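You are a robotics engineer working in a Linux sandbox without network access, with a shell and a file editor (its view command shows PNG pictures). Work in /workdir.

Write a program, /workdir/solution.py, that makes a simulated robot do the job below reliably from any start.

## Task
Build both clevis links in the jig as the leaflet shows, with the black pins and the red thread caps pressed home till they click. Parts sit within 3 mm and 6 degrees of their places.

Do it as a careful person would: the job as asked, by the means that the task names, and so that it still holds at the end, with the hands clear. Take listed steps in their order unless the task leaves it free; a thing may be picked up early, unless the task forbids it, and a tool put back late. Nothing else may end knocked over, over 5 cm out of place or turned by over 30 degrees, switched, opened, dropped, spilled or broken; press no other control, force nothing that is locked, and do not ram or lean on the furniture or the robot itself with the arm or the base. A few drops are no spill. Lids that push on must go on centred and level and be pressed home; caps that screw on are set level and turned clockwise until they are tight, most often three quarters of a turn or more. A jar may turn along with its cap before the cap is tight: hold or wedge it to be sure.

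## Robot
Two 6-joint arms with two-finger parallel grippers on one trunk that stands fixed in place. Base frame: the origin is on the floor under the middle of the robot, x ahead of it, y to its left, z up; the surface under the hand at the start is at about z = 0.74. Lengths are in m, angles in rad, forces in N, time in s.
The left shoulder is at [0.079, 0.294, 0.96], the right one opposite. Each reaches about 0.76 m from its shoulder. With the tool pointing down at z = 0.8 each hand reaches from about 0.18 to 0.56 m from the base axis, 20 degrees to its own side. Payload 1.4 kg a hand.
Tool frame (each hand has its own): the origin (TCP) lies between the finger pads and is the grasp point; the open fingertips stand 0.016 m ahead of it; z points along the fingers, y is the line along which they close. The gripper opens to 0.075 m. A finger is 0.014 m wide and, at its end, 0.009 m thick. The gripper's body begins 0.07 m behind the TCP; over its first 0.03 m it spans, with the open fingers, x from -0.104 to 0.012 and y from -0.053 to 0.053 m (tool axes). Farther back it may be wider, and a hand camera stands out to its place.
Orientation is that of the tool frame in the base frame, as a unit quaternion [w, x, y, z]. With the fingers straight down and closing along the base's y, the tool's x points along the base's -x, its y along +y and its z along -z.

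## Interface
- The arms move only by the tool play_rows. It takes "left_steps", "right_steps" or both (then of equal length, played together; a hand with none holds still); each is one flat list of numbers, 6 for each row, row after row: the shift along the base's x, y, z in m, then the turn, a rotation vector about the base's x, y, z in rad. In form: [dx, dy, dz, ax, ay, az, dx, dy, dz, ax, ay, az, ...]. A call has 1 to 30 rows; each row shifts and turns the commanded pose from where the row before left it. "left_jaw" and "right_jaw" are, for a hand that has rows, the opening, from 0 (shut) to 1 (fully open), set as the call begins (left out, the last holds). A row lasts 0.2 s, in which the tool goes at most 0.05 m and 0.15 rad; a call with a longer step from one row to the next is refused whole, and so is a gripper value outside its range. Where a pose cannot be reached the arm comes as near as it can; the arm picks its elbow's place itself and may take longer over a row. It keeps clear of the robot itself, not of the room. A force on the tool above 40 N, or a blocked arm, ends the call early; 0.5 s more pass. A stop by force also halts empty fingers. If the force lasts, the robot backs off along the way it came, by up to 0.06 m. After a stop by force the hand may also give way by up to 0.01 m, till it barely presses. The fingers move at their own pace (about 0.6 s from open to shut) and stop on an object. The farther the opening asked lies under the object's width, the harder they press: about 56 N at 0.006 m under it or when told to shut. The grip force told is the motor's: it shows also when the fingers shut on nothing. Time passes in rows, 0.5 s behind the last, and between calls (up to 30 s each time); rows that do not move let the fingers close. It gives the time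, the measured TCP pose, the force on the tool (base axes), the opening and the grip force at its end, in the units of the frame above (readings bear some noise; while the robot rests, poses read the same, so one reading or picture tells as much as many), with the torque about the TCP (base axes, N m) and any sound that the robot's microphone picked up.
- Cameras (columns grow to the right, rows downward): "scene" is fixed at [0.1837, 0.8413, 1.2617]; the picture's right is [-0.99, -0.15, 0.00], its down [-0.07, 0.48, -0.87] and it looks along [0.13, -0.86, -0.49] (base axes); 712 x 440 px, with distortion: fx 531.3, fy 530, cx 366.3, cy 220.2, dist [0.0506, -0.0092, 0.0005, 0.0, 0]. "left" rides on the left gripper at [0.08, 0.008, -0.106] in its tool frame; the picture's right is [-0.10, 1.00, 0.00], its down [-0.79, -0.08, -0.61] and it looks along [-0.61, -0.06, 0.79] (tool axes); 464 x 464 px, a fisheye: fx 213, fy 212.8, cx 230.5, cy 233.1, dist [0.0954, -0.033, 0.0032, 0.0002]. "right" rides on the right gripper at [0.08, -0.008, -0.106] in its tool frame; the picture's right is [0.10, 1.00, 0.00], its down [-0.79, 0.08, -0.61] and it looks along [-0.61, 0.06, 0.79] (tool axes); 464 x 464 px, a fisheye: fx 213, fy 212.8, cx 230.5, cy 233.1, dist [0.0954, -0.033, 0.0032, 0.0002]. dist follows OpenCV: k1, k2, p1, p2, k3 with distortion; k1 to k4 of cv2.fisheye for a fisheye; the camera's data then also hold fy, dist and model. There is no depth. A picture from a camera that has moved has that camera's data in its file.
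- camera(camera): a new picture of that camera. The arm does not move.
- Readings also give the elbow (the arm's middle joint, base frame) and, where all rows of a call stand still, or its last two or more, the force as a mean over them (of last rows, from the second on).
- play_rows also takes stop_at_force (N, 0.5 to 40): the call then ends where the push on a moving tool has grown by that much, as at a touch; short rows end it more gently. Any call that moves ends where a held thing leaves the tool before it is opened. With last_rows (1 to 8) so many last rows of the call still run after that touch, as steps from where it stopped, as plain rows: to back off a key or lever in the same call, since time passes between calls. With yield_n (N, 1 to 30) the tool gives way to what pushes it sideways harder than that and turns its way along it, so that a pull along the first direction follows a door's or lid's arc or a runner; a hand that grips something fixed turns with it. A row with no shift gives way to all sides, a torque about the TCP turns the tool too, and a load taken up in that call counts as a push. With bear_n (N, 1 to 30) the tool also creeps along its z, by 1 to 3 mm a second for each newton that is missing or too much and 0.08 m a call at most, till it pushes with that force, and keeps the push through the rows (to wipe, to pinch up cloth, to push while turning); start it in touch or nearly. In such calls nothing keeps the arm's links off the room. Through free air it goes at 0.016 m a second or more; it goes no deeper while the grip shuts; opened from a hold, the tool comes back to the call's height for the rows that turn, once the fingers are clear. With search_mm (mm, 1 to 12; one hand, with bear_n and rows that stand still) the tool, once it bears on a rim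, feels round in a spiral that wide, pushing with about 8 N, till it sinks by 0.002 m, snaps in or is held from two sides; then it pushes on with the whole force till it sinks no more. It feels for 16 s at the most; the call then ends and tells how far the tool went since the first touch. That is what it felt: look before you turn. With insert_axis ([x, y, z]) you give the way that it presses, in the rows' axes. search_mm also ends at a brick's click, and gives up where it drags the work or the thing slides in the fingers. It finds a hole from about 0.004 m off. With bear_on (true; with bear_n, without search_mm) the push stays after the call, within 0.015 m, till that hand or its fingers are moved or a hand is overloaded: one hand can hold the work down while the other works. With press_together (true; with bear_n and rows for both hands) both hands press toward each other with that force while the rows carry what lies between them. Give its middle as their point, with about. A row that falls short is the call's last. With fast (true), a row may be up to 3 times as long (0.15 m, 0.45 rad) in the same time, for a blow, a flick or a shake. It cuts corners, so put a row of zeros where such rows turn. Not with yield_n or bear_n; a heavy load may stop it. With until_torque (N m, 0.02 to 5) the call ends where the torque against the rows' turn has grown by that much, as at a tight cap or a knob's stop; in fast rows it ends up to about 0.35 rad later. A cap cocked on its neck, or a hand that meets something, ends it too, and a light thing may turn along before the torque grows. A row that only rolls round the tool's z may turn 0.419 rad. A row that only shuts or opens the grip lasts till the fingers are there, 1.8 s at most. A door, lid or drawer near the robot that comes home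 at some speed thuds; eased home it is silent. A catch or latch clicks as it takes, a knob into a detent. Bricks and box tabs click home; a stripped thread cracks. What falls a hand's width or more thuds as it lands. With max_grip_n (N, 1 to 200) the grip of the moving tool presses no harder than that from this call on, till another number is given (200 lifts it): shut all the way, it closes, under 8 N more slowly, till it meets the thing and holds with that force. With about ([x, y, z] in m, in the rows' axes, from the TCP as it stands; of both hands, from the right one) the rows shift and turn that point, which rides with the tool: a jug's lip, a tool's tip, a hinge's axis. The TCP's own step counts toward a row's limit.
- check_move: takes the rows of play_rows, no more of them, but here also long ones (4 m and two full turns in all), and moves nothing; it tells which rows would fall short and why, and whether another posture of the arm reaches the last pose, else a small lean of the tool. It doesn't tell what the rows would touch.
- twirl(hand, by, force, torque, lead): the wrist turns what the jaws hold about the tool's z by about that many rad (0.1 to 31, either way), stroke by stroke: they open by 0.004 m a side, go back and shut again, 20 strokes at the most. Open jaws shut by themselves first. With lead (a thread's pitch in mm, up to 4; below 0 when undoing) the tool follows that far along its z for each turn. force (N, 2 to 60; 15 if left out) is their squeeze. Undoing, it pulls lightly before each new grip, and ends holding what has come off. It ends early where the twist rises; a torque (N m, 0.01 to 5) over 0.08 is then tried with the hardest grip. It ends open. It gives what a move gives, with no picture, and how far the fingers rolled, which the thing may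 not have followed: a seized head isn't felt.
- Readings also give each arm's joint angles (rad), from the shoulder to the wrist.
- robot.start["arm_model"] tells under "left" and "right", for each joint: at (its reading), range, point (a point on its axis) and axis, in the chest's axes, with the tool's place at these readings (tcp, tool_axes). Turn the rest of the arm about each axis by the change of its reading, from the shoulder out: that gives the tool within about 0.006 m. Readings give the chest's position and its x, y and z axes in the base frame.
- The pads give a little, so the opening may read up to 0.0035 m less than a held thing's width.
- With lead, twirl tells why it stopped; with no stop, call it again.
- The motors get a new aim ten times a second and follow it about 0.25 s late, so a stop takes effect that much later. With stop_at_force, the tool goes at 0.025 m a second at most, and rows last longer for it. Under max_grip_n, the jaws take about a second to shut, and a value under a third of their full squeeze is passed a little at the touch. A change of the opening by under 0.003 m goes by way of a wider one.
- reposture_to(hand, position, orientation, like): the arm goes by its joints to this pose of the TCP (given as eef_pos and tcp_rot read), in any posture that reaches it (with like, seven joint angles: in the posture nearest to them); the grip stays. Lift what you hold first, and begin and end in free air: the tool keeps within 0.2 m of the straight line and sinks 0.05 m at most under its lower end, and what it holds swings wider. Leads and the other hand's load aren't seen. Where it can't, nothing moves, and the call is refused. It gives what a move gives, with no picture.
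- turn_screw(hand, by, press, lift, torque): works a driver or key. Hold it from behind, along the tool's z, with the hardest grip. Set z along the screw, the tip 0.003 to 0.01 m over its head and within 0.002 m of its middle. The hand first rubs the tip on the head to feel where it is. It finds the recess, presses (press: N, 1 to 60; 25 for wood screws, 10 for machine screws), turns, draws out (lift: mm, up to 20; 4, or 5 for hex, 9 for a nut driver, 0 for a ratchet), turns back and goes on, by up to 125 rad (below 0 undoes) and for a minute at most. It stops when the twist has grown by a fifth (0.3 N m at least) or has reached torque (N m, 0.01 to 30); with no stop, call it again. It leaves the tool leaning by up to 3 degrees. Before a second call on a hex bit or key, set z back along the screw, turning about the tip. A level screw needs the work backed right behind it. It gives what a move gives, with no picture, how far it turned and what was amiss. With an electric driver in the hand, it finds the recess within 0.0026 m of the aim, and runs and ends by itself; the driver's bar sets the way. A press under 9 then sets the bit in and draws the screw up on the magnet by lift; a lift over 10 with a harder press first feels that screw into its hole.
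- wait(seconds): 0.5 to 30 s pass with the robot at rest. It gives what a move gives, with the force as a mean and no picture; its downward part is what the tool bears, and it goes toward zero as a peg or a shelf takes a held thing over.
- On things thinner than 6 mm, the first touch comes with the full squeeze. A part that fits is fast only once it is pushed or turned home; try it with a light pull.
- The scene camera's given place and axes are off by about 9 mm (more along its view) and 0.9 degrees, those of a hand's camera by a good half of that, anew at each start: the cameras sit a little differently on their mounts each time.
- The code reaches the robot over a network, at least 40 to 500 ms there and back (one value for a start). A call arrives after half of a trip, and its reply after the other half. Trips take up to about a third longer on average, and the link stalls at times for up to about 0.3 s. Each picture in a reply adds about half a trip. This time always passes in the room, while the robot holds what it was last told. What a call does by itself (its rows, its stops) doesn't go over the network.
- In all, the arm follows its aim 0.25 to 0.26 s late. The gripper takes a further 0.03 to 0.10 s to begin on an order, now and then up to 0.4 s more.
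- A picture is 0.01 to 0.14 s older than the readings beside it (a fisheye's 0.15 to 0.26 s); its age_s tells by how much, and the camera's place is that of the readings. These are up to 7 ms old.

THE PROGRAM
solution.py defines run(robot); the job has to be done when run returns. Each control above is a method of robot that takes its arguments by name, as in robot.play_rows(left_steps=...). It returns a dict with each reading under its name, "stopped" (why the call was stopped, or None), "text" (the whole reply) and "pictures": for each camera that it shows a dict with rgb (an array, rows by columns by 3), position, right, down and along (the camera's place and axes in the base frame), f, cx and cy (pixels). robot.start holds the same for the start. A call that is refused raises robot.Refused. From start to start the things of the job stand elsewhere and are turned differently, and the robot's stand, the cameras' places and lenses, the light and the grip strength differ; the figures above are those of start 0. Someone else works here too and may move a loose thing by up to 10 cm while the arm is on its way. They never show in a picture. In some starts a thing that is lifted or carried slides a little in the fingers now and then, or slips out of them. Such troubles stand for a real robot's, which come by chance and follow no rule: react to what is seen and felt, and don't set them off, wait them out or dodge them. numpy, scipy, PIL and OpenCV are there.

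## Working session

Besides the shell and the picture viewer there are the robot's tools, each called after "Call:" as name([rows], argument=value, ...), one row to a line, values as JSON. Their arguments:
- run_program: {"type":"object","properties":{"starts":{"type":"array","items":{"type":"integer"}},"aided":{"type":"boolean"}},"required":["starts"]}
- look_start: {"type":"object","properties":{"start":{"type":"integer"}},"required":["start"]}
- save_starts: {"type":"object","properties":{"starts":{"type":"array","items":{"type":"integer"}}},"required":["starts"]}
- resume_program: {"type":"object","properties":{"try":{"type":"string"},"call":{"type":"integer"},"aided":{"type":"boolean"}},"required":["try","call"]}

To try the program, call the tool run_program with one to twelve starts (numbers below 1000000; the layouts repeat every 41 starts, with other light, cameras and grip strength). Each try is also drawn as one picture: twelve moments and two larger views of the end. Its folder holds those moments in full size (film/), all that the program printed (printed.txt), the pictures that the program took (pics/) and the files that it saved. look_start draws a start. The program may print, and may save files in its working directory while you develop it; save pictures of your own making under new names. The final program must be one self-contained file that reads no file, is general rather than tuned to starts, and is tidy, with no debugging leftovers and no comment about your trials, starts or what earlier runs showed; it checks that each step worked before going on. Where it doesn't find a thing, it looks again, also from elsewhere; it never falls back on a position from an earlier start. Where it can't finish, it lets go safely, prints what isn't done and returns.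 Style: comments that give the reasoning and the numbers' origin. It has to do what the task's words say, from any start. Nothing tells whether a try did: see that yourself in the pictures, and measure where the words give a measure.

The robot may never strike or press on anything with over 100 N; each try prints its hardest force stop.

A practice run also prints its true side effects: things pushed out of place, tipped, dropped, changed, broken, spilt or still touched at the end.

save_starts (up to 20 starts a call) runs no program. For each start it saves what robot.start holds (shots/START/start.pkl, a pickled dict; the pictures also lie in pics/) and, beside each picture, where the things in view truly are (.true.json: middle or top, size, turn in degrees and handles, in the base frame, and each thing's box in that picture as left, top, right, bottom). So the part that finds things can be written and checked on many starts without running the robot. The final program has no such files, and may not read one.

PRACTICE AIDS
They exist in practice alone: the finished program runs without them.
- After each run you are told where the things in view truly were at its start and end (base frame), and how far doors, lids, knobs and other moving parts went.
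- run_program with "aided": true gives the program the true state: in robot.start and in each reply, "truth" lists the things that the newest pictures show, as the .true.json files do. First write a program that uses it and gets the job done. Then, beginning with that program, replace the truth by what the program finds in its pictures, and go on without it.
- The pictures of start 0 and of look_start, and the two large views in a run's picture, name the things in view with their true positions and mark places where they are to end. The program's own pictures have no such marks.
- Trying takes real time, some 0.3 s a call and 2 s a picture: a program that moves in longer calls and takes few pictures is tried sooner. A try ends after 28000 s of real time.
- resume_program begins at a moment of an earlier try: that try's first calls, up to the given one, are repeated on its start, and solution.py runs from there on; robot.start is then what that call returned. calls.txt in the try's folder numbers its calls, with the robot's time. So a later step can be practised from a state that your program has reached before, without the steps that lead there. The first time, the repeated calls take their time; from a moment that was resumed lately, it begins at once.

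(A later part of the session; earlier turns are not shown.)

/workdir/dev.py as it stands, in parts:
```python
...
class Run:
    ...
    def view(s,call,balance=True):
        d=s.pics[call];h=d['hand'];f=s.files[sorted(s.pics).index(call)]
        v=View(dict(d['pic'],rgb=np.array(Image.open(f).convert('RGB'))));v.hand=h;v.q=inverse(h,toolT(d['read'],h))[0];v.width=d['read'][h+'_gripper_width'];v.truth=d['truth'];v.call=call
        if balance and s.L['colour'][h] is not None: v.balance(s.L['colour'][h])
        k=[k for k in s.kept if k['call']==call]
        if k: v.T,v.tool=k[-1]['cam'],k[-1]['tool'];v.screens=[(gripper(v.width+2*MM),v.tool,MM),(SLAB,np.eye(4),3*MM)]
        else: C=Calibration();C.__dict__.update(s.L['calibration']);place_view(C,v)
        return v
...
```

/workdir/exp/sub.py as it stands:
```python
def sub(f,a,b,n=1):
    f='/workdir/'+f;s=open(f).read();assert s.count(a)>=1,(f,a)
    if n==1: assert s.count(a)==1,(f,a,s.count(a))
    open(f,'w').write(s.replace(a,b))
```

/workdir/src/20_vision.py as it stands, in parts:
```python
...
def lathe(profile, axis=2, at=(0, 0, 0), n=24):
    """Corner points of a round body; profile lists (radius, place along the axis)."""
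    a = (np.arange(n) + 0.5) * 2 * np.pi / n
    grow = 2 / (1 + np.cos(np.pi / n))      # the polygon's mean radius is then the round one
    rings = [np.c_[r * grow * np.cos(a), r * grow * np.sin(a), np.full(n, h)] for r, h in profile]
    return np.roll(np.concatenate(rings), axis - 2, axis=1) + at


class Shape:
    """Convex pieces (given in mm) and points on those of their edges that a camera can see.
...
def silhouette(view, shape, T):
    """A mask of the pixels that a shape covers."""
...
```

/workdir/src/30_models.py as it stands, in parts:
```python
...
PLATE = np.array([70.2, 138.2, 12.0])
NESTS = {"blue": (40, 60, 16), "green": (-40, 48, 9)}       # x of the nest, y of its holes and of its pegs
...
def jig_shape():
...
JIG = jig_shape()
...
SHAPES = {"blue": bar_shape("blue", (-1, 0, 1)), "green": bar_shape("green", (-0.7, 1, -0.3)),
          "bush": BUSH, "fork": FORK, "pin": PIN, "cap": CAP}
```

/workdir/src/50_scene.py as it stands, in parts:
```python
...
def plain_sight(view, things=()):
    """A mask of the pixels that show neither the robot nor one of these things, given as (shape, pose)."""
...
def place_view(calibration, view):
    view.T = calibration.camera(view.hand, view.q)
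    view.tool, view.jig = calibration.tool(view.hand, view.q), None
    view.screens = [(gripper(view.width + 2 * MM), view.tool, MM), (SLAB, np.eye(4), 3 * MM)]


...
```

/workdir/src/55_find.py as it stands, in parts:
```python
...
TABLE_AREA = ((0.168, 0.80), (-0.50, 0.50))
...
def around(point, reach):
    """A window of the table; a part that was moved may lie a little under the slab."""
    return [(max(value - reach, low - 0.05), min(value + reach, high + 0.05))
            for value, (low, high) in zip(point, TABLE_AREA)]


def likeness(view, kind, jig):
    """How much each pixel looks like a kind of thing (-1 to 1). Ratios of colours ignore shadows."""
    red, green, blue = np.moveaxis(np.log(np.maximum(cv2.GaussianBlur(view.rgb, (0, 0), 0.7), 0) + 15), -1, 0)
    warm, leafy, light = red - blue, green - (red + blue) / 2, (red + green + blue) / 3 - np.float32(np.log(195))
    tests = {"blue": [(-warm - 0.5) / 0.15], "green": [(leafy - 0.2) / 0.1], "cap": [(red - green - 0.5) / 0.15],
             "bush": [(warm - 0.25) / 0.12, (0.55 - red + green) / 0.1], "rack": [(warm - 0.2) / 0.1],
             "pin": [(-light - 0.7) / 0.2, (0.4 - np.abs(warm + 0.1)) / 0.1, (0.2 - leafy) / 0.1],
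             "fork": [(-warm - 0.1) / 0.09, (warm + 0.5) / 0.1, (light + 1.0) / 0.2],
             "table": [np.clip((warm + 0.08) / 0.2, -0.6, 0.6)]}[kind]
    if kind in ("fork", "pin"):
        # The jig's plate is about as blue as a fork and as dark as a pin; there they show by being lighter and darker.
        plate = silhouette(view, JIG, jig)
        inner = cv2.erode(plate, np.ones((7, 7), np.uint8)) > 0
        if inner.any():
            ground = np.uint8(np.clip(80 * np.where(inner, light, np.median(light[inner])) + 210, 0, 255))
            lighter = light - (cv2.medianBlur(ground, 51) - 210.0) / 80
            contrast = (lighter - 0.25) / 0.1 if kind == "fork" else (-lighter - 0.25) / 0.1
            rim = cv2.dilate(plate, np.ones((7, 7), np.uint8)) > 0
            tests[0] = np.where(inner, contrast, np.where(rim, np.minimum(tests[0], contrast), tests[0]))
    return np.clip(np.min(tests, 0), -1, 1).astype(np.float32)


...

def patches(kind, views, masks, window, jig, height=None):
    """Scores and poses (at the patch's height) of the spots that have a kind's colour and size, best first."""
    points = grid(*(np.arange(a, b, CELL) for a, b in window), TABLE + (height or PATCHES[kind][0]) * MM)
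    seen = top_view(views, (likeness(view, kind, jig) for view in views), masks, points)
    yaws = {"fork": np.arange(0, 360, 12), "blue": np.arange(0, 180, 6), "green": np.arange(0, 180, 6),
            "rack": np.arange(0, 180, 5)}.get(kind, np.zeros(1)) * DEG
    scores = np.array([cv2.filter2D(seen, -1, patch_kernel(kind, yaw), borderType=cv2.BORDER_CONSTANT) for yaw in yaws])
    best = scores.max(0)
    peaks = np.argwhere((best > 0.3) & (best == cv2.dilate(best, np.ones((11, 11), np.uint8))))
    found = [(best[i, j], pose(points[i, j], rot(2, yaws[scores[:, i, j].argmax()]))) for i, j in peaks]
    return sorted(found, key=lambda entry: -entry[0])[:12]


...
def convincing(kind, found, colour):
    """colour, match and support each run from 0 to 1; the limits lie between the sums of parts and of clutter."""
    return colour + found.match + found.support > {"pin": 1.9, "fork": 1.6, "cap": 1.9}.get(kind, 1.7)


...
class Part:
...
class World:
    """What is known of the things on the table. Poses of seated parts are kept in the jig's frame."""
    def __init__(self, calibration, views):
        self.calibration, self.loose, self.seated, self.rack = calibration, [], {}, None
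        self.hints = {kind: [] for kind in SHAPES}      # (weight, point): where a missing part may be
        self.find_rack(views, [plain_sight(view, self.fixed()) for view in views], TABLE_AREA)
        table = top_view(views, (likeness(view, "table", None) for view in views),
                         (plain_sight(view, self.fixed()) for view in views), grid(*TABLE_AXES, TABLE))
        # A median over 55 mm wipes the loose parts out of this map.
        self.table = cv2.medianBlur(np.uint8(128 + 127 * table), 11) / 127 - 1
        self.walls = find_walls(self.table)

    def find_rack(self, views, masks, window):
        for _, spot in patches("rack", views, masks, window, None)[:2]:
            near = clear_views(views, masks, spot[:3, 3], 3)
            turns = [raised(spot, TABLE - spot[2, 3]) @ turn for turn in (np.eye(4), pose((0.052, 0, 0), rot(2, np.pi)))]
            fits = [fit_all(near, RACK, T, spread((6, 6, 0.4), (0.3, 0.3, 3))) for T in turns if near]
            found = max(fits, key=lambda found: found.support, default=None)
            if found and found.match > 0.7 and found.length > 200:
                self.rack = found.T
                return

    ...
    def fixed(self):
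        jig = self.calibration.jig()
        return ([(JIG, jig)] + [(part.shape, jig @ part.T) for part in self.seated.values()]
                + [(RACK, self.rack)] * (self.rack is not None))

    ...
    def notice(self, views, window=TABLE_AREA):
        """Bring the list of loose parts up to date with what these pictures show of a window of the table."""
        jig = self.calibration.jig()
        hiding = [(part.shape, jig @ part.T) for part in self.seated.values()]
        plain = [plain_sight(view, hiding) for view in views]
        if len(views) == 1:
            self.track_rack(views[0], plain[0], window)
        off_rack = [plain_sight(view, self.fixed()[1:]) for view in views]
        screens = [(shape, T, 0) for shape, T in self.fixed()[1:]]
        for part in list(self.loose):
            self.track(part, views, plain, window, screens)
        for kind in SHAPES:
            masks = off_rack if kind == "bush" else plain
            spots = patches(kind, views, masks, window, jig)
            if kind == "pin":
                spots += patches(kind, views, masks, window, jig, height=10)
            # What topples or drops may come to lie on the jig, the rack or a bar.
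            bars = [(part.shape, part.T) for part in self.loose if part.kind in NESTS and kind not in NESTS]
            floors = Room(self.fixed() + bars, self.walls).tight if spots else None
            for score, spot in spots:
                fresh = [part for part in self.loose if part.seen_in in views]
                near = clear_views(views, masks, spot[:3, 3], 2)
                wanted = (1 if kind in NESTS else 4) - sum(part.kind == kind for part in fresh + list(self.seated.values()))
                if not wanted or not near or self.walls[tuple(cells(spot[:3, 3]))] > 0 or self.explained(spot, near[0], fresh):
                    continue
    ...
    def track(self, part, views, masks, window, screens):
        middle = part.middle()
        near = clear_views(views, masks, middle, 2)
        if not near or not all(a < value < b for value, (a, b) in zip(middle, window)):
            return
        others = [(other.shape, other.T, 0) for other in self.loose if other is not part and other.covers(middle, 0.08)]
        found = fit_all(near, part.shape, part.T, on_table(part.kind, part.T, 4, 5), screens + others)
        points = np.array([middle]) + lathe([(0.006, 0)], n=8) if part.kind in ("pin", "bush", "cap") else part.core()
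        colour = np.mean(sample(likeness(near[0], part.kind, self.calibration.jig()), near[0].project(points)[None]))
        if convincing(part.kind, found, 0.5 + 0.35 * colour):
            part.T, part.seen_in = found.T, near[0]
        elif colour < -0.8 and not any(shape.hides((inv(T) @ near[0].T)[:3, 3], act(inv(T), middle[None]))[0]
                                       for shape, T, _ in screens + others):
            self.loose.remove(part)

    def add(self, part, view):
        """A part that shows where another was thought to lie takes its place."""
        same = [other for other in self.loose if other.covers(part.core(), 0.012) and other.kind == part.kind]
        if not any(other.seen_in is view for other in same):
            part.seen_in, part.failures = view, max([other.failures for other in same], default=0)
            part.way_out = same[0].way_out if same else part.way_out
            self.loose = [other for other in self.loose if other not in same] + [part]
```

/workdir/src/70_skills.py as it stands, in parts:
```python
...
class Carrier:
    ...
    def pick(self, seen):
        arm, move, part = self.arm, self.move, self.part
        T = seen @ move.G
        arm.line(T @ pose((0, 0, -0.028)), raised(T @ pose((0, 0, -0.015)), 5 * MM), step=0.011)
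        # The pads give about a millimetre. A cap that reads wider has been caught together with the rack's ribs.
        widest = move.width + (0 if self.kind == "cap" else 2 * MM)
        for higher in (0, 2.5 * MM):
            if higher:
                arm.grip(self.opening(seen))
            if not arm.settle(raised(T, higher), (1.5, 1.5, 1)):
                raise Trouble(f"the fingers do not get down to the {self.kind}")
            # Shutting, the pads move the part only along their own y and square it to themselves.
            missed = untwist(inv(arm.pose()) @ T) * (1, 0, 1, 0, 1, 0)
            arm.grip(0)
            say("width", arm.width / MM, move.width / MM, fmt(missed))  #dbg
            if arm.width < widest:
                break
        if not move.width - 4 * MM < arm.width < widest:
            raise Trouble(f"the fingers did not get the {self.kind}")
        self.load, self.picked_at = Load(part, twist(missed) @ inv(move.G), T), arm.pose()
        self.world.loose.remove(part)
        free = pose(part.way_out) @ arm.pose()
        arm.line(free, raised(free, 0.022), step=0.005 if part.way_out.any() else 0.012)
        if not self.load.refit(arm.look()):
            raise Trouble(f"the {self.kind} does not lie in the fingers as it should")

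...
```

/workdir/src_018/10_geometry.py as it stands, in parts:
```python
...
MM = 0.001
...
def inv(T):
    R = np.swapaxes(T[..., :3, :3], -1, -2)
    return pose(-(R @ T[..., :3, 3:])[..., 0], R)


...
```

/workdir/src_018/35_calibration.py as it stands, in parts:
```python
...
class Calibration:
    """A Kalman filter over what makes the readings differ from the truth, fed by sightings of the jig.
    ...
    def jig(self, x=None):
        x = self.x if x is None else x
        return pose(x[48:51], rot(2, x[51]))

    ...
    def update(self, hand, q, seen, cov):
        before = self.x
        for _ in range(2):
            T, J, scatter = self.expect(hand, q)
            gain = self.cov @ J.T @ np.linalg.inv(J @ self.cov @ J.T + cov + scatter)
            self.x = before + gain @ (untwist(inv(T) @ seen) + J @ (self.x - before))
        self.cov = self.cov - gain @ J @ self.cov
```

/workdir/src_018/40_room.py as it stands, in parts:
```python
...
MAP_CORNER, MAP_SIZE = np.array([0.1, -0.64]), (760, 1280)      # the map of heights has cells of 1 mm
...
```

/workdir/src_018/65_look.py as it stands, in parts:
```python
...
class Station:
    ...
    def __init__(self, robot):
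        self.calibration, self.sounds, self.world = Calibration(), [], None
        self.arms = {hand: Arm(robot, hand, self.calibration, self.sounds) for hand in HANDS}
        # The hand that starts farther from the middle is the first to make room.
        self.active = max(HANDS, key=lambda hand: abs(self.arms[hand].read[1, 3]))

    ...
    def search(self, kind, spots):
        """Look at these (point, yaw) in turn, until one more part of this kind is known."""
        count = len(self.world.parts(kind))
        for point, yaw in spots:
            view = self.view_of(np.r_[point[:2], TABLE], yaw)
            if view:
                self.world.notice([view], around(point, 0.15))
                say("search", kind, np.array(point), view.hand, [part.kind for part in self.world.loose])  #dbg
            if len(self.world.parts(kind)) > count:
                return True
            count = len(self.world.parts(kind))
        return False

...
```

```bash
cd /workdir; cat src/30_models.py src/35_calibration.py src/40_room.py; cat exp/rec.py exp/e13.py exp/t44.py; cat dev.py
```

```text
# ---------------------------------------------------------------- the gripper, the jig and the parts
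# All sizes are in mm and were measured from hand camera pictures.

def camera_mount(hand):
    """The camera's place in the tool frame, as the robot's data give it."""
    m = MIRROR[hand]
    axes = np.array([[0, 1, 0], [-0.7918, 0, -0.6108], [-0.6108, 0, 0.7918]]).T
    return pose((0.08, -0.008 * m, -0.106), rot(2, -5.7 * DEG * m) @ axes)


def finger_outlines(opening):
    """The edges of both fingers that the hand's own camera sees against the table."""
    rim = np.array([(5.7, 21.3, -44), (5.5, 15.7, -30), (6.8, 8.2, -15), (5.4, 6.0, -2), (6, 2.7, 15.5),
                    (6, 0.6, 16), (5.5, 0, 16), (-4, 0, 16), (-5.4, 0, 15), (-16.5, 0.2, 5),
                    (-29.4, 0.9, -10), (-42.7, 1.9, -25)]) + (0, opening / MM / 2, 0)
    shape = Shape()
    for side in (1, -1):
        shape.wire((rim * (1, side, 1))[::side], (0.6, 0, -0.8), -1)
    return shape


def gripper(opening):
    """The fingers and the body as solids, for what they hide from the camera."""
    tip = np.vstack([box((-5, 6), (0, 2.7), (16,)), box((-33, 6.5), (0, 8.4), (-15,))])
    base = np.vstack([box((-33, 6.5), (0, 8.4), (-15,)), box((-60, 6), (0,), (-40,)), box((-60, 6), (24,), (-48,)),
                      box((-70, 12), (-20, 24), (-62,))])
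    shape = Shape().piece(box((-104, 12), (-55, 55), (-100, -58)))
    for side in (1, -1):
        for piece in (tip, base):
            shape.piece((piece + (0, opening / MM / 2, 0)) * (1, side, 1))
    return shape


# The slab that carries the arms; from behind its front edge a camera cannot see the table's near end.
SLAB = Shape().piece(box((-200, 162), (-420, 420), (800, 867)))

# The jig's frame lies in the middle of the plate's top, x toward the long nest.
PLATE = np.array([70.2, 138.2, 12.0])
NESTS = {"blue": (40, 60, 16), "green": (-40, 48, 9)}       # x of the nest, y of its holes and of its pegs
SADDLE = 6.5


def jig_shape():
    shape = Shape().piece(box((-PLATE[0], PLATE[0]), (-PLATE[1], PLATE[1]), (-11.1, 0)), outline=-1, gap=5)
    for x, hole, peg in NESTS.values():
        shape.piece(box((x - 8.9, x + 8.9), (13.5 - hole, hole - 13.5), (0, SADDLE)), top=1, gap=3)
        for end in (1, -1):
            shape.piece(lathe([(3.7, SADDLE), (3.7, 12.7), (1.6, 15.8)], at=(x, end * peg, 0), n=8))
            shape.ring((x, end * hole, 0), 6.1, 0, n=10)
            for side in (1, -1):
                shape.piece(box((x + side * 12.9, x + side * 16.3), (end * (hole - 7.7), end * (hole + 33.7)),
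                                (0, 3.9)), top=1, gap=3)
    return shape


JIG = jig_shape()

# The rack's frame lies on the table under the middle of its row of caps, x toward its tall block.
CRADLES = [pose((0, y * MM, 14 * MM), rot(1, -np.pi / 2)) for y in (-60, -20, 20, 60)]
WARM = (1, 0, -1)


def rack_shape():
    shape = Shape(WARM).piece(box((-22.4, 74), (-85, 85), (0, 6)), outline=1, gap=5)
    shape.piece(box((38, 74), (-85, 85), (6, 29)), outline=1, gap=5).joined()
    # Each cap lies between two ribs, 3 mm high. Fingers that catch them lift the whole rack, so 1.5 mm are added.
    for cradle, side in product(CRADLES, (1, -1)):
        shape.piece(box((-11, 11), cradle[1, 3] / MM + side * np.array([8.3, 9.5]), (6, 10.5)))
    return shape


RACK = rack_shape()


def bar_shape(nest, channel):
    """x runs along the bar."""
    _, hole, peg = NESTS[nest]
    shape = Shape(channel).piece(box((-hole, hole), (-8.75, 8.75), (-4.3, 4.3)), outline=1, top=0, gap=2.5)
    for end in (1, -1):
        shape.piece(lathe([(12.6, -4.3), (12.6, 4.3)], at=(end * hole, 0, 0)), outline=1, top=0)
        for side in (1, -1):
            shape.ring((end * hole, 0, side * 4.3), 8.3, -1, side=side, n=16)
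            shape.ring((end * peg, 0, side * 4.3), 3.9, -1, side=side, n=10)
    return shape.joined()


def fork_shape():
    """The origin lies between the ears' holes, x runs toward the stud and z along the holes."""
    a = np.linspace(90, 270, 11) * DEG
    ear = np.vstack([12.25 * np.c_[np.cos(a), np.sin(a)], [(18.8, -12.25), (18.8, 12.25)]])
    shape = Shape().piece(box((18.8, 28.55), (-12.25, 12.25), (-11.9, 11.9)), outline=0, top=0)
    for side in (1, -1):
        shape.piece([(x, y, side * z) for x, y in ear for z in (6.8, 11.9)], outline=0, top=0)
        shape.ring((0, 0, side * 11.9), 5.05, 0, side=side, n=14)
    shape.piece(lathe([(8.9, 28.55), (8.9, 34.1), (7.9, 35.1)], axis=0, n=16), outline=0)
    return shape.piece(lathe([(5.75, 35.1), (5.75, 56.35), (4.55, 57.55)], axis=0, n=16), outline=0).joined()


# The round parts have their origin in the middle, and go in along their -z.
BUSH = (Shape(WARM).piece(lathe([(10, 4.1), (10, 5.5)]), outline=1)
        .piece(lathe([(6.4, -4.4), (7.4, -3.4), (7.4, 4.1)]), outline=1)
        .ring((0, 0, 5.5), 5.15, -1, n=16).ring((0, 0, -5.5), 5.15, -1, side=-1, n=16))
PIN = (Shape().piece(lathe([(8.2, 8.2), (8.7, 8.7), (8.7, 19.7), (7.25, 21.15)]), outline=-1)
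       .piece(lathe([(3.95, -20.8), (4.9, -18.8), (4.9, 8.2)], n=16), outline=0).ring((0, 0, 21.5), 3.6, 1, n=12))
CAP = Shape((1, -1, 0)).piece(lathe([(8.23, -10.85), (8.23, 9.45), (6.85, 10.85)]), outline=1).ring((0, 0, -10.85), 5.9, -1, side=-1, n=14)
FORK = fork_shape()
SHAPES = {"blue": bar_shape("blue", (-1, 0, 1)), "green": bar_shape("green", (-0.7, 1, -0.3)),
          "bush": BUSH, "fork": FORK, "pin": PIN, "cap": CAP}


# ---------------------------------------------------------------- where the hands truly are

def gravity_torques(hand, q):
    """What the arm's own weight (links of about 1.3, 1.0, 0.45, 0.4 and 0.7 kg) puts on each joint."""
    upper, fore, short = np.moveaxis(np.sin(link_angles(q)) * LINKS, -1, 0)
    mass = (forward(hand, q) @ (-0.04, 0, -0.1, 1))[..., :3] - shoulder(hand)
    out, aside, _ = np.moveaxis((rot(2, -MIRROR[hand] * q[..., 0]) @ mass[..., None])[..., 0], -1, 0)
    pitch = 0.4 * short + 0.7 * (out - 0.02 - upper - fore)
    elbow = pitch + 2.05 * fore
    return 9.81 * np.stack([0 * out, elbow + 3.2 * upper, elbow, pitch, 0.7 * MIRROR[hand] * aside, 0 * out], -1)


class Calibration:
    """A Kalman filter over what makes the readings differ from the truth, fed by sightings of the jig.

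    For each arm it holds six joint offsets, the joints' give under the arm's weight, their play,
    and the camera's seat on the hand; then the jig's x, y, z and turn."""

    GIVE = np.array([0, 0.0006, 0.0015, 0.003, 0.003, 0])       # rad per N m
    PLAY = np.array([0, 0, 0, 0.003, 0.003, 0])                 # rad, to the side that the weight pulls

    def __init__(self):
        self.forget()

    def forget(self):
        arm = np.r_[np.full(6, 0.025), self.GIVE * 0.6, self.PLAY * 0.4, np.full(6, 0.01)]
        self.x = np.tile(np.r_[np.zeros(6), self.GIVE, self.PLAY, np.zeros(6)], 3)[:52]
        self.x[48:] = 0.33, 0, TABLE + PLATE[2] * MM, 0
        self.cov = np.diag(np.r_[arm, arm, 0.05, 0.05, 0.001, 0.2] ** 2)
        self.seat = {hand: camera_mount(hand) for hand in HANDS}

    @staticmethod
    def own(hand):
        return slice(0, 24) if hand == "left" else slice(24, 48)

    def jig(self, x=None):
        x = self.x if x is None else x
        return pose(x[48:51], rot(2, x[51]))

    def mount(self, hand, x=None):
        return self.seat[hand] @ twist((self.x if x is None else x)[self.own(hand)][18:])

    def error(self, hand, q, x=None):
        offset, give, play, _ = (self.x if x is None else x)[self.own(hand)].reshape(4, 6)
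        torque = gravity_torques(hand, q)
        return offset + give * torque + play * np.tanh(torque / 0.1)

    def tool(self, hand, q, x=None):
        return forward(hand, q + self.error(hand, q, x))

    def joints(self, hand, T):
        """The joint readings at which the tool truly is at T, and the room that the joints have left."""
        true, room = inverse(hand, T)
        q = true - self.error(hand, true - self.error(hand, true))
        straight = np.minimum(q[..., 2], true[..., 2]) - ELBOW_ZERO - LEAST_BEND
        within = np.minimum(q - JOINT_LOW, JOINT_HIGH - q).min(-1)
        return q, np.where(room < -LEAST_BEND, room, np.minimum(within, straight))

    def camera(self, hand, q, x=None):
        return self.tool(hand, q, x) @ self.mount(hand, x)

    def set_seat(self, hand, seat, cov):
        self.seat[hand] = seat
        part = slice(self.own(hand).stop - 6, self.own(hand).stop)
        self.cov[part, part] = cov

    def expect(self, hand, q):
        """The jig's pose in the camera's frame, how it changes with the state, and its scatter."""
        def seen(x):
            return inv(self.camera(hand, q, x)) @ self.jig(x)

        T = seen(self.x)
        J = np.zeros((6, 52))
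        for i in np.r_[self.own(hand), 48:52]:
            if self.cov[i, i] > 0:
                J[:, i] = untwist(inv(T) @ seen(self.x + 1e-5 * np.eye(52)[i])) * 1e5
        # What no parameter explains is about 0.7 mm and 0.15 degrees at the fingers.
        return T, J, spread(0.7, 0.15, about=inv(self.mount(hand) @ T)[:3, 3])

    def update(self, hand, q, seen, cov):
        before = self.x
        for _ in range(2):
            T, J, scatter = self.expect(hand, q)
            gain = self.cov @ J.T @ np.linalg.inv(J @ self.cov @ J.T + cov + scatter)
            self.x = before + gain @ (untwist(inv(T) @ seen) + J @ (self.x - before))
        self.cov = self.cov - gain @ J @ self.cov


# ---------------------------------------------------------------- room for the hand

def finger_points():
    """Points on one finger, from its pad (y = 0) outward; rows: z, back edge, thickness."""
    cuts = [(16, -5, 4), (13, -8, 9), (10, -11.5, 9), (6, -15.5, 9), (1, -20, 9), (-5, -25, 9), (-12, -31, 9),
            (-20, -38, 11), (-30, -47, 16), (-42, -58, 21)]
    return np.array([(x, y, z) for z, back, thick in cuts for y in (0, thick)
                     for x in ((6, 2, -1.5, back) if z > 14 else (6, back))]) * MM


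FINGER = finger_points()
# The body as the robot's data bound it, the wrist behind it, and the camera on its bracket.
BODY = np.vstack([box(np.linspace(-104, 12, 7), np.linspace(-53, 53, 7), (-68,)),
                  box((-104, -46, 12), (-53, 0, 53), (-100,)), lathe([(48, -150), (48, -220)], at=(-44, 0, 0), n=10),
                  box((30, 50), (-10, 10), (-112,)), box((74, 102), (-22, 0, 22), (-102, -130))]) * MM
# The corners that the robot's own check for meeting itself goes by.
CORNERS = np.vstack([box((-20, -68), (-52, 52), (-68,)), box((-104, 12), (-25, 25), (-70,)),
                     box((-104,), (-48, 48), (-100,)), box((-94,), (-16, 16), (-150,)),
                     box((74, 88, 102), (-18, 18), (-116,)), box((88,), (-18, 18), (-102, -130))]) * MM
SLAB_EDGE = np.array([0.165, 0.868])        # its front and its top, as that check has them
MAP_CORNER, MAP_SIZE = np.array([0.1, -0.64]), (760, 1280)      # the map of heights has cells of 1 mm


def fingers(T, opening):
    own = FINGER + np.multiply.outer(np.asarray(opening) / 2, (0, 1, 0))[..., None, :]
    own = np.concatenate([own, own * (1, -1, 1)], -2)
    return own @ np.swapaxes(T[..., :3, :3], -1, -2) + T[..., None, :3, 3]


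def gap_to_robot(hand, T, q, opening):
    """The least distance of the hand from the slab and from its own arm's foot: both where it truly
    is (T), and where the robot's own check takes it to be by the joint readings q."""
    P = np.concatenate([points for at in (T, forward(hand, q))
                        for points in (act(at, CORNERS), fingers(at, opening)[..., 7::6, :])], -2)
    foot = np.maximum(np.linalg.norm(P[..., :2] - shoulder(hand)[:2], axis=-1) - 0.06, P[..., 2] - 1.03)
    return np.minimum((P[..., ::2] - SLAB_EDGE).max(-1), foot).min(-1)


def cells(P):
    return np.clip(np.rint((P[..., :2] - MAP_CORNER) / MM).astype(np.int32), 0, np.subtract(MAP_SIZE, 1))


class Room:
    """How high things stand over each spot of the table, with 1, 4 and 10 mm to spare round them."""

    def __init__(self, things, walls):
        top = np.full(MAP_SIZE, TABLE, np.float32)
        pieces = [act(T, corners) for shape, T in things for corners in shape.corners]
        for P in sorted(pieces, key=lambda P: P[:, 2].max()):
            cv2.fillConvexPoly(top, cv2.convexHull(cells(P)[:, ::-1].copy()), float(P[:, 2].max()))
        self.tight, self.near, self.wide = (cv2.dilate(top, np.ones((n, n), np.uint8)) for n in (3, 9, 21))
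        # A pin that stands on its tip falls at the least touch, so it is given a wide berth if that can be had.
        self.walls, self.by_pins = walls, np.zeros_like(top)
        for shape, T in things:
            if shape is PIN and T[2, 2] > 0.9 and T[2, 3] < TABLE + 24 * MM:
                cv2.circle(self.by_pins, cells(T[:3, 3])[::-1].tolist(), 26, TABLE + 50 * MM, -1)

    @staticmethod
    def gap(heights, P):
        return (P[..., 2] - heights[tuple(np.moveaxis(cells(P), -1, 0))]).min(-1)

    def travel_gap(self, hand, T, q, opening, load):
        P = np.concatenate([act(T, np.vstack([BODY, load])), fingers(T, opening)], -2)
        # A standing pin, the tallest part, may have been put anywhere meanwhile.
        return np.min([self.gap(self.wide, P), self.gap(self.walls, P), P[..., 2].min(-1) - TABLE - 40 * MM,
                       gap_to_robot(hand, T, q, opening)], 0)
import pickle,time,traceback
np.set_printoptions(precision=2,suppress=True,linewidth=200)
def fmt(x): return np.r_[x[:3]*1000,np.degrees(x[3:])]
def ypr(T):
    R=T[:3,:3];y=R[:,1];yaw=np.arctan2(-y[0],y[1]);M=rot(2,-yaw)@R;roll=np.arctan2(M[2,1],M[1,1]);M=rot(0,-roll)@M
    return '%d/%d/%d'%tuple(np.round(np.degrees([yaw,roll,np.arctan2(M[0,2],-M[2,2])])))
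REC=[None];LOG=[];KEPT=[]
def say(*a):
    r=REC[0];line='%4d %4.0f '%(r.calls,r.last.get('time',0))+' '.join(('%.2f'%x if isinstance(x,float) else ' '.join(str(x).split())) for x in a)
    with open('log.txt','a') as f: f.write(line+'\n')
    if a[0] in('MOVE','NO MOVE') and JOB:
        W=JOB[0].station.world;SNAP.append(dict(call=r.calls,x=W.calibration.x.copy(),loose=[(p.kind,p.T.copy(),p.failures) for p in W.loose],seated={k:p.T.copy() for k,p in W.seated.items()}))
    if a[0] in('TROUBLE','TROUBLE again','STUCK','NO MOVE'): BAD.append(a[0]+' '+str(a[1])[:50])
    if a[0] in('MOVE','NO MOVE','search') and (len(BAD)>LIMIT[0] or r.last.get('time',0)>LIMIT[1]): raise Abort()
class Abort(Exception): pass
JOB=[];SNAP=[];BAD=[];LIMIT=[99,1e9]
def keep(view,shape,T,tag,screens=()):
    name=[k for k,s in dict(SHAPES,jig=JIG,rack=RACK).items() if s is shape][0]
    KEPT.append(dict(call=REC[0].pics[-1]['call'],tag=tag,name=name,T=T,cam=view.T,tool=view.tool,uv=Outline(view,shape,T,[*view.screens,*screens]).uv.astype(np.float32)))
class Rec:
    def __init__(s,r): s.r=r;s.start=r.start;s.pics=[];s.tag='';s.last=r.start;s.calls=0;s.Refused=r.Refused;s.texts=[];REC[0]=s;s.keys=set(r.start)
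    def play_rows(s,**k):
        s.calls+=1;s.last=r=s.r.play_rows(**k);s.texts.append((s.calls,s.tag,k,r['text']))
        extra=[l for l in r['text'].split('\n') if not l.startswith(('time','left_','right_','chest','left joints','right joints','stops so far'))]
        if extra: say('   TEXT',extra)
        return r
    def check_move(s,**k): s.calls+=1;return s.r.check_move(**k)
    def camera(s,camera):
        s.calls+=1;r=s.r.camera(camera=camera);p=dict(r['pictures'][camera]);p.pop('rgb')
        s.pics.append(dict(call=s.calls,pic=p,hand=camera,tag=s.tag,truth=r.get('truth'),read={k:v for k,v in s.last.items() if k not in('pictures','truth','text')}));return r
def dump(job=None):
    r=REC[0];pickle.dump(dict(pics=r.pics,texts=r.texts,kept=KEPT,truth=r.start.get('truth'),snap=SNAP,world=job and job.station.world and {k:job.station.world.__dict__[k] for k in('rack','table')},calibration=job and job.station.calibration.__dict__,colour=job and {h:a.table_colour for h,a in job.station.arms.items()}),open('log.pkl','wb'))
def run(robot):
    robot=Rec(robot);job=Job(robot);t0=time.time();JOB.append(job);LIMIT[:]=6,1600
    try: job.build()
    except Abort: print('ABORT')
    except Exception as e: say(traceback.format_exc()[-1200:]);print(repr(e)[:200])
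    try: job.leave();job.station.view_of(job.station.calibration.jig()[:3,3],0);job.station.park()
    except Exception as e: print(repr(e)[:100])
    say('UNDONE',job.undone())
    dump(job);print('undone',len(job.undone()),'bad',len(BAD),'wall %.0f'%(time.time()-t0))
# parts on the jig: run notice on pictures of the jig with the seated set of that time
exec(open('/workdir/dev.py').read())
np.set_printoptions(precision=0)
def world_at(R,call):
    s=[s for s in R.L['snap'] if s['call']>=call];s=s[0] if s else R.L['snap'][-1]
    C=Calibration();C.__dict__.update(R.L['calibration']);C.x=s['x'].copy();W=World.__new__(World);W.calibration=C;W.loose=[];W.rack=R.L['world']['rack'];W.table=R.L['world']['table'];W.walls=np.zeros(MAP_SIZE,np.float32)
    W.hints={k:[] for k in SHAPES};W.seated={k:Part(k[0],T) for k,T in s['seated'].items()};return W
if __name__=='__main__':
  for st in sys.argv[2:]:
    R=Run(int(sys.argv[1]),int(st));calls=[k['call'] for k in R.kept if k['tag']=='seated'][::3]+[max(R.pics)]
    for c in calls:
        W=world_at(R,c);v=R.view(c);place_view(W.calibration,v);t0=time.time();J=W.calibration.jig();W.notice([v],around(J[:3,3],.15))
        on=[(p.kind,(inv(J)@p.T)[:3,3]*1000) for p in W.loose if (np.abs((inv(J)@p.T)[:2,3])<(.075,.145)).all()]
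        print(st,c,len(W.seated),'%.1fs'%(time.time()-t0),on)
import json,pickle,glob,sys,os,time
for _f in sorted(glob.glob('/workdir/src/[1-8]*.py')): exec(compile(open(_f).read(),_f,'exec'))
np.set_printoptions(precision=2,suppress=True,linewidth=170)
def load(i): return pickle.load(open(f'/workdir/shots/{i}/start.pkl','rb'))
def truth(i):
    out=[]
    for c in ('scene','left','right'):
        for t in json.load(open(f'/workdir/shots/{i}/pics/000_{c}.true.json'))['things']:
            if not any(t['name']==o['name'] and t['centre']==o['centre'] for o in out): out.append(t)
    return out
def sheet(ims,cols,out='/workdir/v/a.png',scale=1,labels=None):
    ims=[np.clip(i,0,255).astype(np.uint8) for i in ims]
    ims=[np.dstack([i]*3) if i.ndim==2 else i for i in ims]
    ims=[cv2.resize(i,None,fx=scale,fy=scale,interpolation=cv2.INTER_CUBIC if scale>1 else cv2.INTER_AREA) if scale!=1 else i.copy() for i in ims]
    H=max(i.shape[0] for i in ims);W=max(i.shape[1] for i in ims)
    ims=[cv2.copyMakeBorder(i,0,H-i.shape[0],0,W-i.shape[1],cv2.BORDER_CONSTANT) for i in ims]
    if labels is not None:
        for i,l in zip(ims,labels): cv2.putText(i,str(l),(3,14),0,.45,(0,0,0),3);cv2.putText(i,str(l),(3,14),0,.45,(255,255,0),1)
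    while len(ims)%cols: ims.append(np.zeros_like(ims[0]))
    cv2.imwrite(out,np.vstack([np.hstack(ims[i:i+cols]) for i in range(0,len(ims),cols)])[:,:,::-1])
def rundir(n): return glob.glob(f'/workdir/runs/{n:03d}_*')[0]
def runlog(n): return pickle.load(open(rundir(n)+'/log.pkl','rb'))
def gam(im,g=.7): return (255*(np.clip(im,0,255)/255.)**g).astype(np.uint8)
def overlay(v,items,scale=3,crop=None,g=.7):
    if crop is None: crop=(0,0,464,464)
    x,y,w,h=crop
    M=np.array([[scale,0,(.5-x)*scale-.5],[0,scale,(.5-y)*scale-.5]],float)
    im=cv2.warpAffine(gam(v.rgb,g),M,(int(w*scale),int(h*scale)),flags=cv2.INTER_CUBIC)
    for uv,col in items:
        for p in uv: cv2.circle(im,tuple(np.round((M@np.r_[p,1])*16).astype(int)),12,col,-1,cv2.LINE_AA,4)
    return im
def show(v,shape,T,size=300,screens=(),pad=1.4,col=(255,0,255),extra=()):
    uv=Outline(v,shape,T,screens).uv
    if len(uv)==0: uv=v.project(T[:3,3])[None]
    c=(uv.min(0)+uv.max(0))/2;w=max(np.ptp(uv,axis=0).max()*pad,30)
    return overlay(v,[(uv,col)]+list(extra),size/w,(c[0]-w/2,c[1]-w/2,w,w))
def q2R(q): return Rotation.from_quat([q[1],q[2],q[3],q[0]]).as_matrix()
def toolT(d,h): return pose(d[h+'_eef_pos'],q2R(d[h+'_tcp_rot']))
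def fmt(x): return np.r_[x[:3]*1000,np.degrees(x[3:])]
def pics(n,start):
    L=pickle.load(open(glob.glob(f'/workdir/runs/{n:03d}_start{start}')[0]+'/log.pkl','rb'));V=[]
    for d in L['pics']:
        v=View(d['pic']);v.hand=h=d['hand'];v.tag=d['tag'];v.q=inverse(h,toolT(d['read'],h))[0];v.width=d['read'][h+'_gripper_width'];v.truth=d['truth'];V.append(v)
    return V,L['truth']
KN=dict(steel='fork',bronze='bush',black='pin',red='cap',blue='blue',green='green')
def kindof(t): return KN.get(t['name'].split()[0])
def truepose(t):
    y=t['yaw']*DEG;n=t['name'].split()[0];c=np.array(t['centre'])
    if n=='steel': return pose(c,rot(2,y))@pose((-.0225,0,0))
    if n=='red': return pose(c,rot(2,y)@rot(0,np.pi/2))
    return pose(c,rot(2,y))
def data(name='data12'):
    D=pickle.load(open(f'/workdir/exp/{name}.pkl','rb'))
    for st,(V,tr,C) in D.items():
        W=[]
        for v in V:
            w=View.__new__(View);w.__dict__.update(v.__dict__);w.rgb=v.rgb.astype(np.float32);w.last_channel=(None,);place_view(C,w);W.append(w)
        yield st,W,tr,C
def mosaic(V,W,step=3):
    P=grid(MAP_CORNER[0]+np.arange(0,760,step)*MM,MAP_CORNER[1]+np.arange(0,1280,step)*MM,TABLE);M0=[plain_sight(v) for v in V]
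    im=np.dstack([top_view(V,[v.rgb[...,c].copy() for v in V],M0,P) for c in range(3)]);R=W.room()
    im[cv2.Canny((W.walls[::step,::step]>0).astype(np.uint8)*255,50,100)>0]=(255,0,0);im[cv2.Canny((R.near[::step,::step]>.741).astype(np.uint8)*255,50,100)>0]=(255,0,255);return im[::-1,::-1]
def say(*a): pass
def keep(*a): pass
from PIL import Image
class Run:
    def __init__(s,n,st):
        s.dir=f'/workdir/runs/{n:03d}_start{st}';s.L=pickle.load(open(s.dir+'/log.pkl','rb'));s.pics={p['call']:p for p in s.L['pics']};s.kept=s.L['kept']
        s.files=sorted((f for f in glob.glob(s.dir+'/pics/*.png') if not os.path.basename(f).startswith('000_')),key=lambda f:int(os.path.basename(f).split('_')[0]))
    def view(s,call,balance=True):
        d=s.pics[call];h=d['hand'];f=s.files[sorted(s.pics).index(call)]
        v=View(dict(d['pic'],rgb=np.array(Image.open(f).convert('RGB'))));v.hand=h;v.q=inverse(h,toolT(d['read'],h))[0];v.width=d['read'][h+'_gripper_width'];v.truth=d['truth'];v.call=call
        if balance and s.L['colour'][h] is not None: v.balance(s.L['colour'][h])
        k=[k for k in s.kept if k['call']==call]
        if k: v.T,v.tool=k[-1]['cam'],k[-1]['tool'];v.screens=[(gripper(v.width+2*MM),v.tool,MM),(SLAB,np.eye(4),3*MM)]
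        else: C=Calibration();C.__dict__.update(s.L['calibration']);place_view(C,v)
        return v
    def shift(s): return int(os.path.basename(s.files[0]).split('_')[0])-min(s.pics)
    def pic(s,call,size=400,w=120,marks=True,c=None):
        v=s.view(call);col=dict(held=(255,0,255),jig=(0,255,255),base=(255,255,0),seated=(0,255,0),hover=(255,0,255))
        K=[k for k in s.kept if k['call']==call];main=[k for k in K if k['tag'] in('held','seated','hover') and len(k['uv'])]
        if c is None: c=v.project(main[-1]['T'][:3,3]) if main else v.project(act(v.tool,(0,0,.02)))
        im=overlay(v,[(k['uv'],col.get(k['tag'],(255,128,0))) for k in K if marks],size/w,(c[0]-w/2,c[1]-w/2,w,w))
        cv2.putText(im,str(call),(3,14),0,.45,(0,0,0),3);cv2.putText(im,str(call),(3,14),0,.45,(255,255,0),1);return im
def scatter(x,y,xr,yr,cols=None,size=240,step=5):
    im=np.full((size,size,3),255,np.uint8);f=lambda a,b:(int((a+xr)/2/xr*(size-1)),int((yr-b)/2/yr*(size-1)))
    for g in np.arange(-100*step,100*step,step): c=(120,)*3 if g==0 else (220,)*3;cv2.line(im,f(g,-yr),f(g,yr),c);cv2.line(im,f(-xr,g),f(xr,g),c)
    for i,(a,b) in enumerate(zip(x,y)): cv2.circle(im,f(np.clip(a,-xr,xr),np.clip(b,-yr,yr)),2,(0,0,255) if cols is None else cols[i],-1)
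    return cv2.copyMakeBorder(im,1,1,1,1,cv2.BORDER_CONSTANT)
```

```bash
cd /workdir; grep -n "def likeness" -A16 src_018/55_find.py; grep -n "def notice" -A36 src_018/55_find.py; cat exp/t40.py; cat exp/sub.py; cat src/10_geometry.py | sed -n 1,40p
```

```text
217:    def notice(self, views, window=TABLE_AREA):
218-        """Bring the list of loose parts up to date with what these pictures show of a window of the table."""
219-        jig = self.calibration.jig()
220-        hiding = [(part.shape, jig @ part.T) for part in self.seated.values()]
221-        screens = [(shape, T, 0) for shape, T in self.fixed()[1:]]
222-        for view in views:
223-            view.colours = colours(view)
224-        plain, off_jig, off_rack = ([plain_sight(view, hiding + more) for view in views]
225-                                    for more in ([], self.fixed()[:1], [(RACK, self.rack)] * (self.rack is not None)))
226-        for part in list(self.loose):
227-            self.track(part, views, plain, window, screens)
228-        for kind in SHAPES:
229-            masks = off_rack if kind == "bush" else off_jig if kind in ("fork", "pin") else plain
230-            spots = patches(kind, views, masks, window)
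231-            if kind == "pin":
232-                spots += patches(kind, views, masks, window, height=10)
233-            # What topples or drops may come to lie on the jig, the rack or a bar.
234-            bars = [(part.shape, part.T) for part in self.loose if part.kind in NESTS and kind not in NESTS]
235-            floors = Room(self.fixed() + bars, self.walls).tight if spots else None
236-            for score, spot in spots:
237-                fresh = [part for part in self.loose if part.seen_in in views]
238-                near = clear_views(views, masks, spot[:3, 3], 2)
239-                wanted = (1 if kind in NESTS else 4) - sum(part.kind == kind for part in fresh + list(self.seated.values()))
240-                if not wanted or not near or self.walls[tuple(cells(spot[:3, 3]))] > 0 or self.explained(spot, near[0], fresh):
241-                    continue
242-                under = np.unique(floors[tuple(cells(spot[:3, 3] + lathe([(0, 0), (0.012, 0)], n=8)).T)].round(3))
243-                found = identify(kind, near, spot, under[:2], screens)
244-                if convincing(kind, found, score):
245-                    self.add(Part(kind, found.T), near[0])
246-                elif len(views) > 1:
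247-                    self.hints[kind].append((score + found.match, spot[:3, 3]))
248-
249-    @staticmethod
250-    def explained(spot, view, parts):
251-        """Whether a patch belongs to one of these parts."""
252-        return any(part.shape.hides((inv(part.T) @ view.T)[:3, 3], act(inv(part.T), spot[None, :3, 3]), 3 * MM)[0]
253-                   for part in parts)
# rebuild the world from a run's survey pictures and compare with the truth; saves worlds for the planner
exec(open('/workdir/dev.py').read())
np.set_printoptions(precision=0)
for st in sys.argv[2:]:
    R=Run(int(sys.argv[1]),int(st));first=R.L['snap'][0]['call'];V=[R.view(c) for c in sorted(R.pics) if c<=first]
    C=Calibration();ok=calibrate(C,V);W=World(C,V);W.notice(V)
    print(st,ok,len(W.loose),[(p.kind,p.T[:3,3]*1000,int(np.arccos(p.T[2,2])/DEG)) for p in W.loose if p.kind=='pin' and p.T[2,2]<.9])
    for p in W.loose: p.seen_in=None;p.shape=None
    pickle.dump(W,open(f'/workdir/exp/world_{st}.pkl','wb'))
def sub(f,a,b,n=1):
    f='/workdir/'+f;s=open(f).read();assert s.count(a)>=1,(f,a)
    if n==1: assert s.count(a)==1,(f,a,s.count(a))
    open(f,'w').write(s.replace(a,b))
import re
from itertools import product

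import cv2
import numpy as np
from scipy.optimize import linear_sum_assignment
from scipy.spatial import ConvexHull
from scipy.spatial.transform import Rotation

MM = 0.001
DEG = np.pi / 180
TABLE = 0.74
UP = np.array([0.0, 0.0, 1.0])
HANDS = ("left", "right")


# ---------------------------------------------------------------- geometry

def unit(v):
    v = np.asarray(v, float)
    return v / (np.linalg.norm(v, axis=-1, keepdims=True) + 1e-12)


def rot(axis, angle):
    """Turn about x, y or z (0, 1, 2); angle may be an array."""
    angle = np.asarray(angle, float)
    R = np.zeros(angle.shape + (3, 3))
    i, j = (axis + 1) % 3, (axis + 2) % 3
    R[..., axis, axis] = 1
    R[..., i, i] = R[..., j, j] = np.cos(angle)
    R[..., j, i] = np.sin(angle)
    R[..., i, j] = -np.sin(angle)
    return R


def pose(p=(0, 0, 0), R=np.eye(3)):
    p, R = np.asarray(p, float), np.asarray(R, float)
    T = np.zeros(np.broadcast_shapes(p.shape[:-1], R.shape[:-2]) + (4, 4))
    T[..., :3, :3], T[..., :3, 3], T[..., 3, 3] = R, p, 1
    return T
```

```bash
cd /workdir; export OMP_NUM_THREADS=1; cat > /tmp/ed.py <<'EOF'
exec(open('/workdir/exp/sub.py').read())
f='src/55_find.py'
sub(f,'def likeness(view, kind, jig):\n    """How much each pixel looks like a kind of thing (-1 to 1). Ratios of colours ignore shadows."""',
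 'def likeness(view, kind, jig=None):\n    """How much each pixel looks like a kind of thing (-1 to 1). Ratios of colours ignore shadows.\n    With the jig\'s pose, forks and pins are told from its plate too."""')
sub(f,'''    if kind in ("fork", "pin"):
        # The jig's plate''','''    if jig is not None:
        # The jig's plate''')
sub(f,'''            tests[0] = np.where(inner, contrast, np.where(rim, np.minimum(tests[0], contrast), tests[0]))
''','''            tests[0] = np.where(inner, contrast, np.where(rim, np.minimum(tests[0], contrast), tests[0]))
            tests[0][cv2.dilate(silhouette(view, FITTINGS, jig), np.ones((3, 3), np.uint8)) > 0] = 0
''')
sub(f,'def patches(kind, views, masks, window, jig, height=None):','def patches(kind, views, masks, window, jig=None, height=None):')
sub(f,'patches("rack", views, masks, window, None)','patches("rack", views, masks, window)')
sub(f,'likeness(view, "table", None)','likeness(view, "table")')
sub(f,'likeness(near[0], part.kind, self.calibration.jig())','likeness(near[0], part.kind)')
sub(f,'''    def notice(self, views, window=TABLE_AREA):
        """Bring the list of loose parts up to date with what these pictures show of a window of the table."""''',
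'''    def notice(self, views, window=TABLE_AREA, dropped=None):
        """Bring the list of loose parts up to date with what these pictures show of a window of the table.
        Forks and pins hardly stand out from the jig, so only a kind that was dropped is looked for on it."""''')
sub(f,'''        off_rack = [plain_sight(view, self.fixed()[1:]) for view in views]
''','''        off_jig, off_rack = ([plain_sight(view, things) for view in views]
                             for things in (hiding + self.fixed()[:1], self.fixed()[1:]))
''')
sub(f,'''            masks = off_rack if kind == "bush" else plain
            spots = patches(kind, views, masks, window, jig)
            if kind == "pin":
                spots += patches(kind, views, masks, window, jig, height=10)
''','''            dull = kind in ("fork", "pin")
            masks = off_rack if kind == "bush" else off_jig if dull and kind != dropped else plain
            spots = [spot for height in ((None, 10) if kind == "pin" else (None,))
                     for spot in patches(kind, views, masks, window, jig if dull and kind == dropped else None, height)]
''')
sub(f,'''                if convincing(kind, found, score):
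                    self.add(Part(kind, found.T), near[0])
''','''                on_jig = dull and (np.abs((inv(jig) @ spot)[:2, 3]) < PLATE[:2] * MM).all()
                say("spot", kind, spot[:3, 3] / MM, "c%.2f m%.2f s%.2f" % (score, found.match, found.support), on_jig)  #dbg
                if convincing(kind, found, 0.45 if on_jig else score):
                    self.add(Part(kind, found.T), near[0])
''')
f='src/30_models.py'
sub(f,'''JIG = jig_shape()
''','''JIG = jig_shape()
# All that is not the plate's plain top: the saddles, pegs and rails, and the holes.
FITTINGS = Shape()
FITTINGS.corners = JIG.corners[1:] + [lathe([(7, 0)], at=(x, end * hole, 0), n=10) * MM
                                      for x, hole, _ in NESTS.values() for end in (1, -1)]
''')
f='src/65_look.py'
sub(f,'self.world.notice([view], around(point, 0.15))','self.world.notice([view], around(point, 0.15), kind if kind in self.handled else None)')
sub(f,'''        self.calibration, self.sounds, self.world = Calibration(), [], None
''','''        self.calibration, self.sounds, self.world = Calibration(), [], None
        self.handled = set()                # the kinds of which one has been in a hand
''')
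sub('src/70_skills.py','''        self.world.loose.remove(part)
        free =''','''        self.world.loose.remove(part)
        self.station.handled.add(self.kind)
        free =''')
EOF
python3 /tmp/ed.py
cat > exp/t44.py <<'EOF'
# parts on the jig: run notice on pictures of the jig with the seated set of that time
exec(open('/workdir/dev.py').read())
np.set_printoptions(precision=0)
def world_at(R,call):
    s=[s for s in R.L['snap'] if s['call']>=call];s=s[0] if s else R.L['snap'][-1]
    C=Calibration();C.__dict__.update(R.L['calibration']);C.x=s['x'].copy();W=World.__new__(World);W.calibration=C;W.loose=[];W.rack=R.L['world']['rack'];W.table=R.L['world']['table'];W.walls=np.zeros(MAP_SIZE,np.float32)
    W.hints={k:[] for k in SHAPES};W.seated={k:Part(k[0],T) for k,T in s['seated'].items()};return W
def say(*a):
    if a[0]=='spot' and a[-1]: print('    ',*a)
if __name__=='__main__':
  for st in sys.argv[2:]:
    R=Run(int(sys.argv[1]),int(st));calls=[k['call'] for k in R.kept if k['tag']=='seated'][3::4]+[max(R.pics)]
    for c in calls:
      for kind in('fork','pin'):
        W=world_at(R,c);v=R.view(c);place_view(W.calibration,v);t0=time.time();J=W.calibration.jig();W.notice([v],around(J[:3,3],.15),kind)
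        on=[(p.kind,(inv(J)@p.T)[:3,3]*1000) for p in W.loose if (np.abs((inv(J)@p.T)[:2,3])<(.075,.145)).all()]
        print(st,c,kind,len(W.seated),'%.1fs'%(time.time()-t0),on)
EOF
python3 exp/t44.py 17 3 7 2>&1 | tail -70
```

```text
     spot fork [351. 176. 754.] c0.62 m0.32 s0.22 True
     spot fork [325.  44. 754.] c0.45 m0.65 s0.49 True
     spot fork [439. 172. 754.] c0.42 m0.34 s0.24 True
     spot fork [331.  76. 754.] c0.40 m0.75 s0.63 True
3 151 fork 4 9.8s [('fork', array([-71.,  34.,  24.]))]
     spot pin [323. -12. 750.] c0.47 m0.56 s0.37 True
     spot pin [395. -76. 750.] c0.43 m0.30 s0.33 True
     spot pin [323. -32. 750.] c0.40 m0.55 s0.33 True
     spot pin [399. 176. 750.] c0.31 m0.42 s0.41 True
3 151 pin 4 11.5s []
     spot fork [363. 178. 754.] c0.43 m0.55 s0.43 True
3 303 fork 8 8.4s []
3 303 pin 8 6.6s []
     spot fork [395.  51. 754.] c0.30 m0.55 s0.43 True
3 398 fork 9 6.0s []
     spot pin [389. -87. 775.] c0.59 m0.47 s0.29 True
     spot pin [335. -85. 775.] c0.45 m0.47 s0.36 True
     spot pin [351. -57. 775.] c0.33 m0.71 s0.40 True
     spot pin [395. -87. 750.] c0.64 m0.50 s0.28 True
     spot pin [331. -85. 750.] c0.57 m0.45 s0.36 True
     spot pin [417. -91. 750.] c0.42 m0.53 s0.33 True
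     spot pin [351. -51. 750.] c0.41 m0.69 s0.39 True
3 398 pin 9 17.8s []
3 451 fork 10 9.3s []
     spot pin [431. -59. 775.] c0.38 m0.76 s0.26 True
     spot pin [395. -63. 775.] c0.37 m0.52 s0.35 True
     spot pin [357. 143. 775.] c0.37 m0.48 s0.23 True
     spot pin [395. -77. 750.] c0.46 m0.48 s0.31 True
     spot pin [351. 155. 750.] c0.39 m0.46 s0.22 True
     spot pin [435. -75. 750.] c0.39 m0.52 s0.27 True
3 451 pin 10 17.7s []
3 550 fork 13 11.3s []
     spot pin [349. 140. 775.] c0.36 m0.71 s0.52 True
     spot pin [379. -62. 775.] c0.34 m0.51 s0.34 True
     spot pin [381. -60. 775.] c0.34 m0.51 s0.35 True
     spot pin [449. 136. 775.] c0.31 m0.77 s0.49 True
     spot pin [393. -78. 750.] c0.46 m0.49 s0.36 True
     spot pin [359. 156. 750.] c0.38 m0.68 s0.53 True
     spot pin [437. 170. 750.] c0.34 m0.64 s0.56 True
     spot pin [445. -76. 750.] c0.31 m0.68 s0.40 True
3 550 pin 13 23.3s []
     spot fork [418. 101. 754.] c0.43 m0.50 s0.47 True
     spot fork [354.  -7. 754.] c0.39 m0.45 s0.36 True
7 134 fork 4 7.8s []
     spot pin [318. -65. 775.] c0.34 m0.58 s0.48 True
     spot pin [294. -79. 750.] c0.38 m0.67 s0.40 True
7 134 pin 4 7.7s []
7 272 fork 8 4.7s []
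     spot pin [300.  98. 775.] c0.37 m0.55 s0.34 True
     spot pin [310.  94. 750.] c0.44 m0.55 s0.34 True
7 272 pin 8 11.0s []
7 871 fork 17 4.2s []
7 871 pin 17 4.5s []
```

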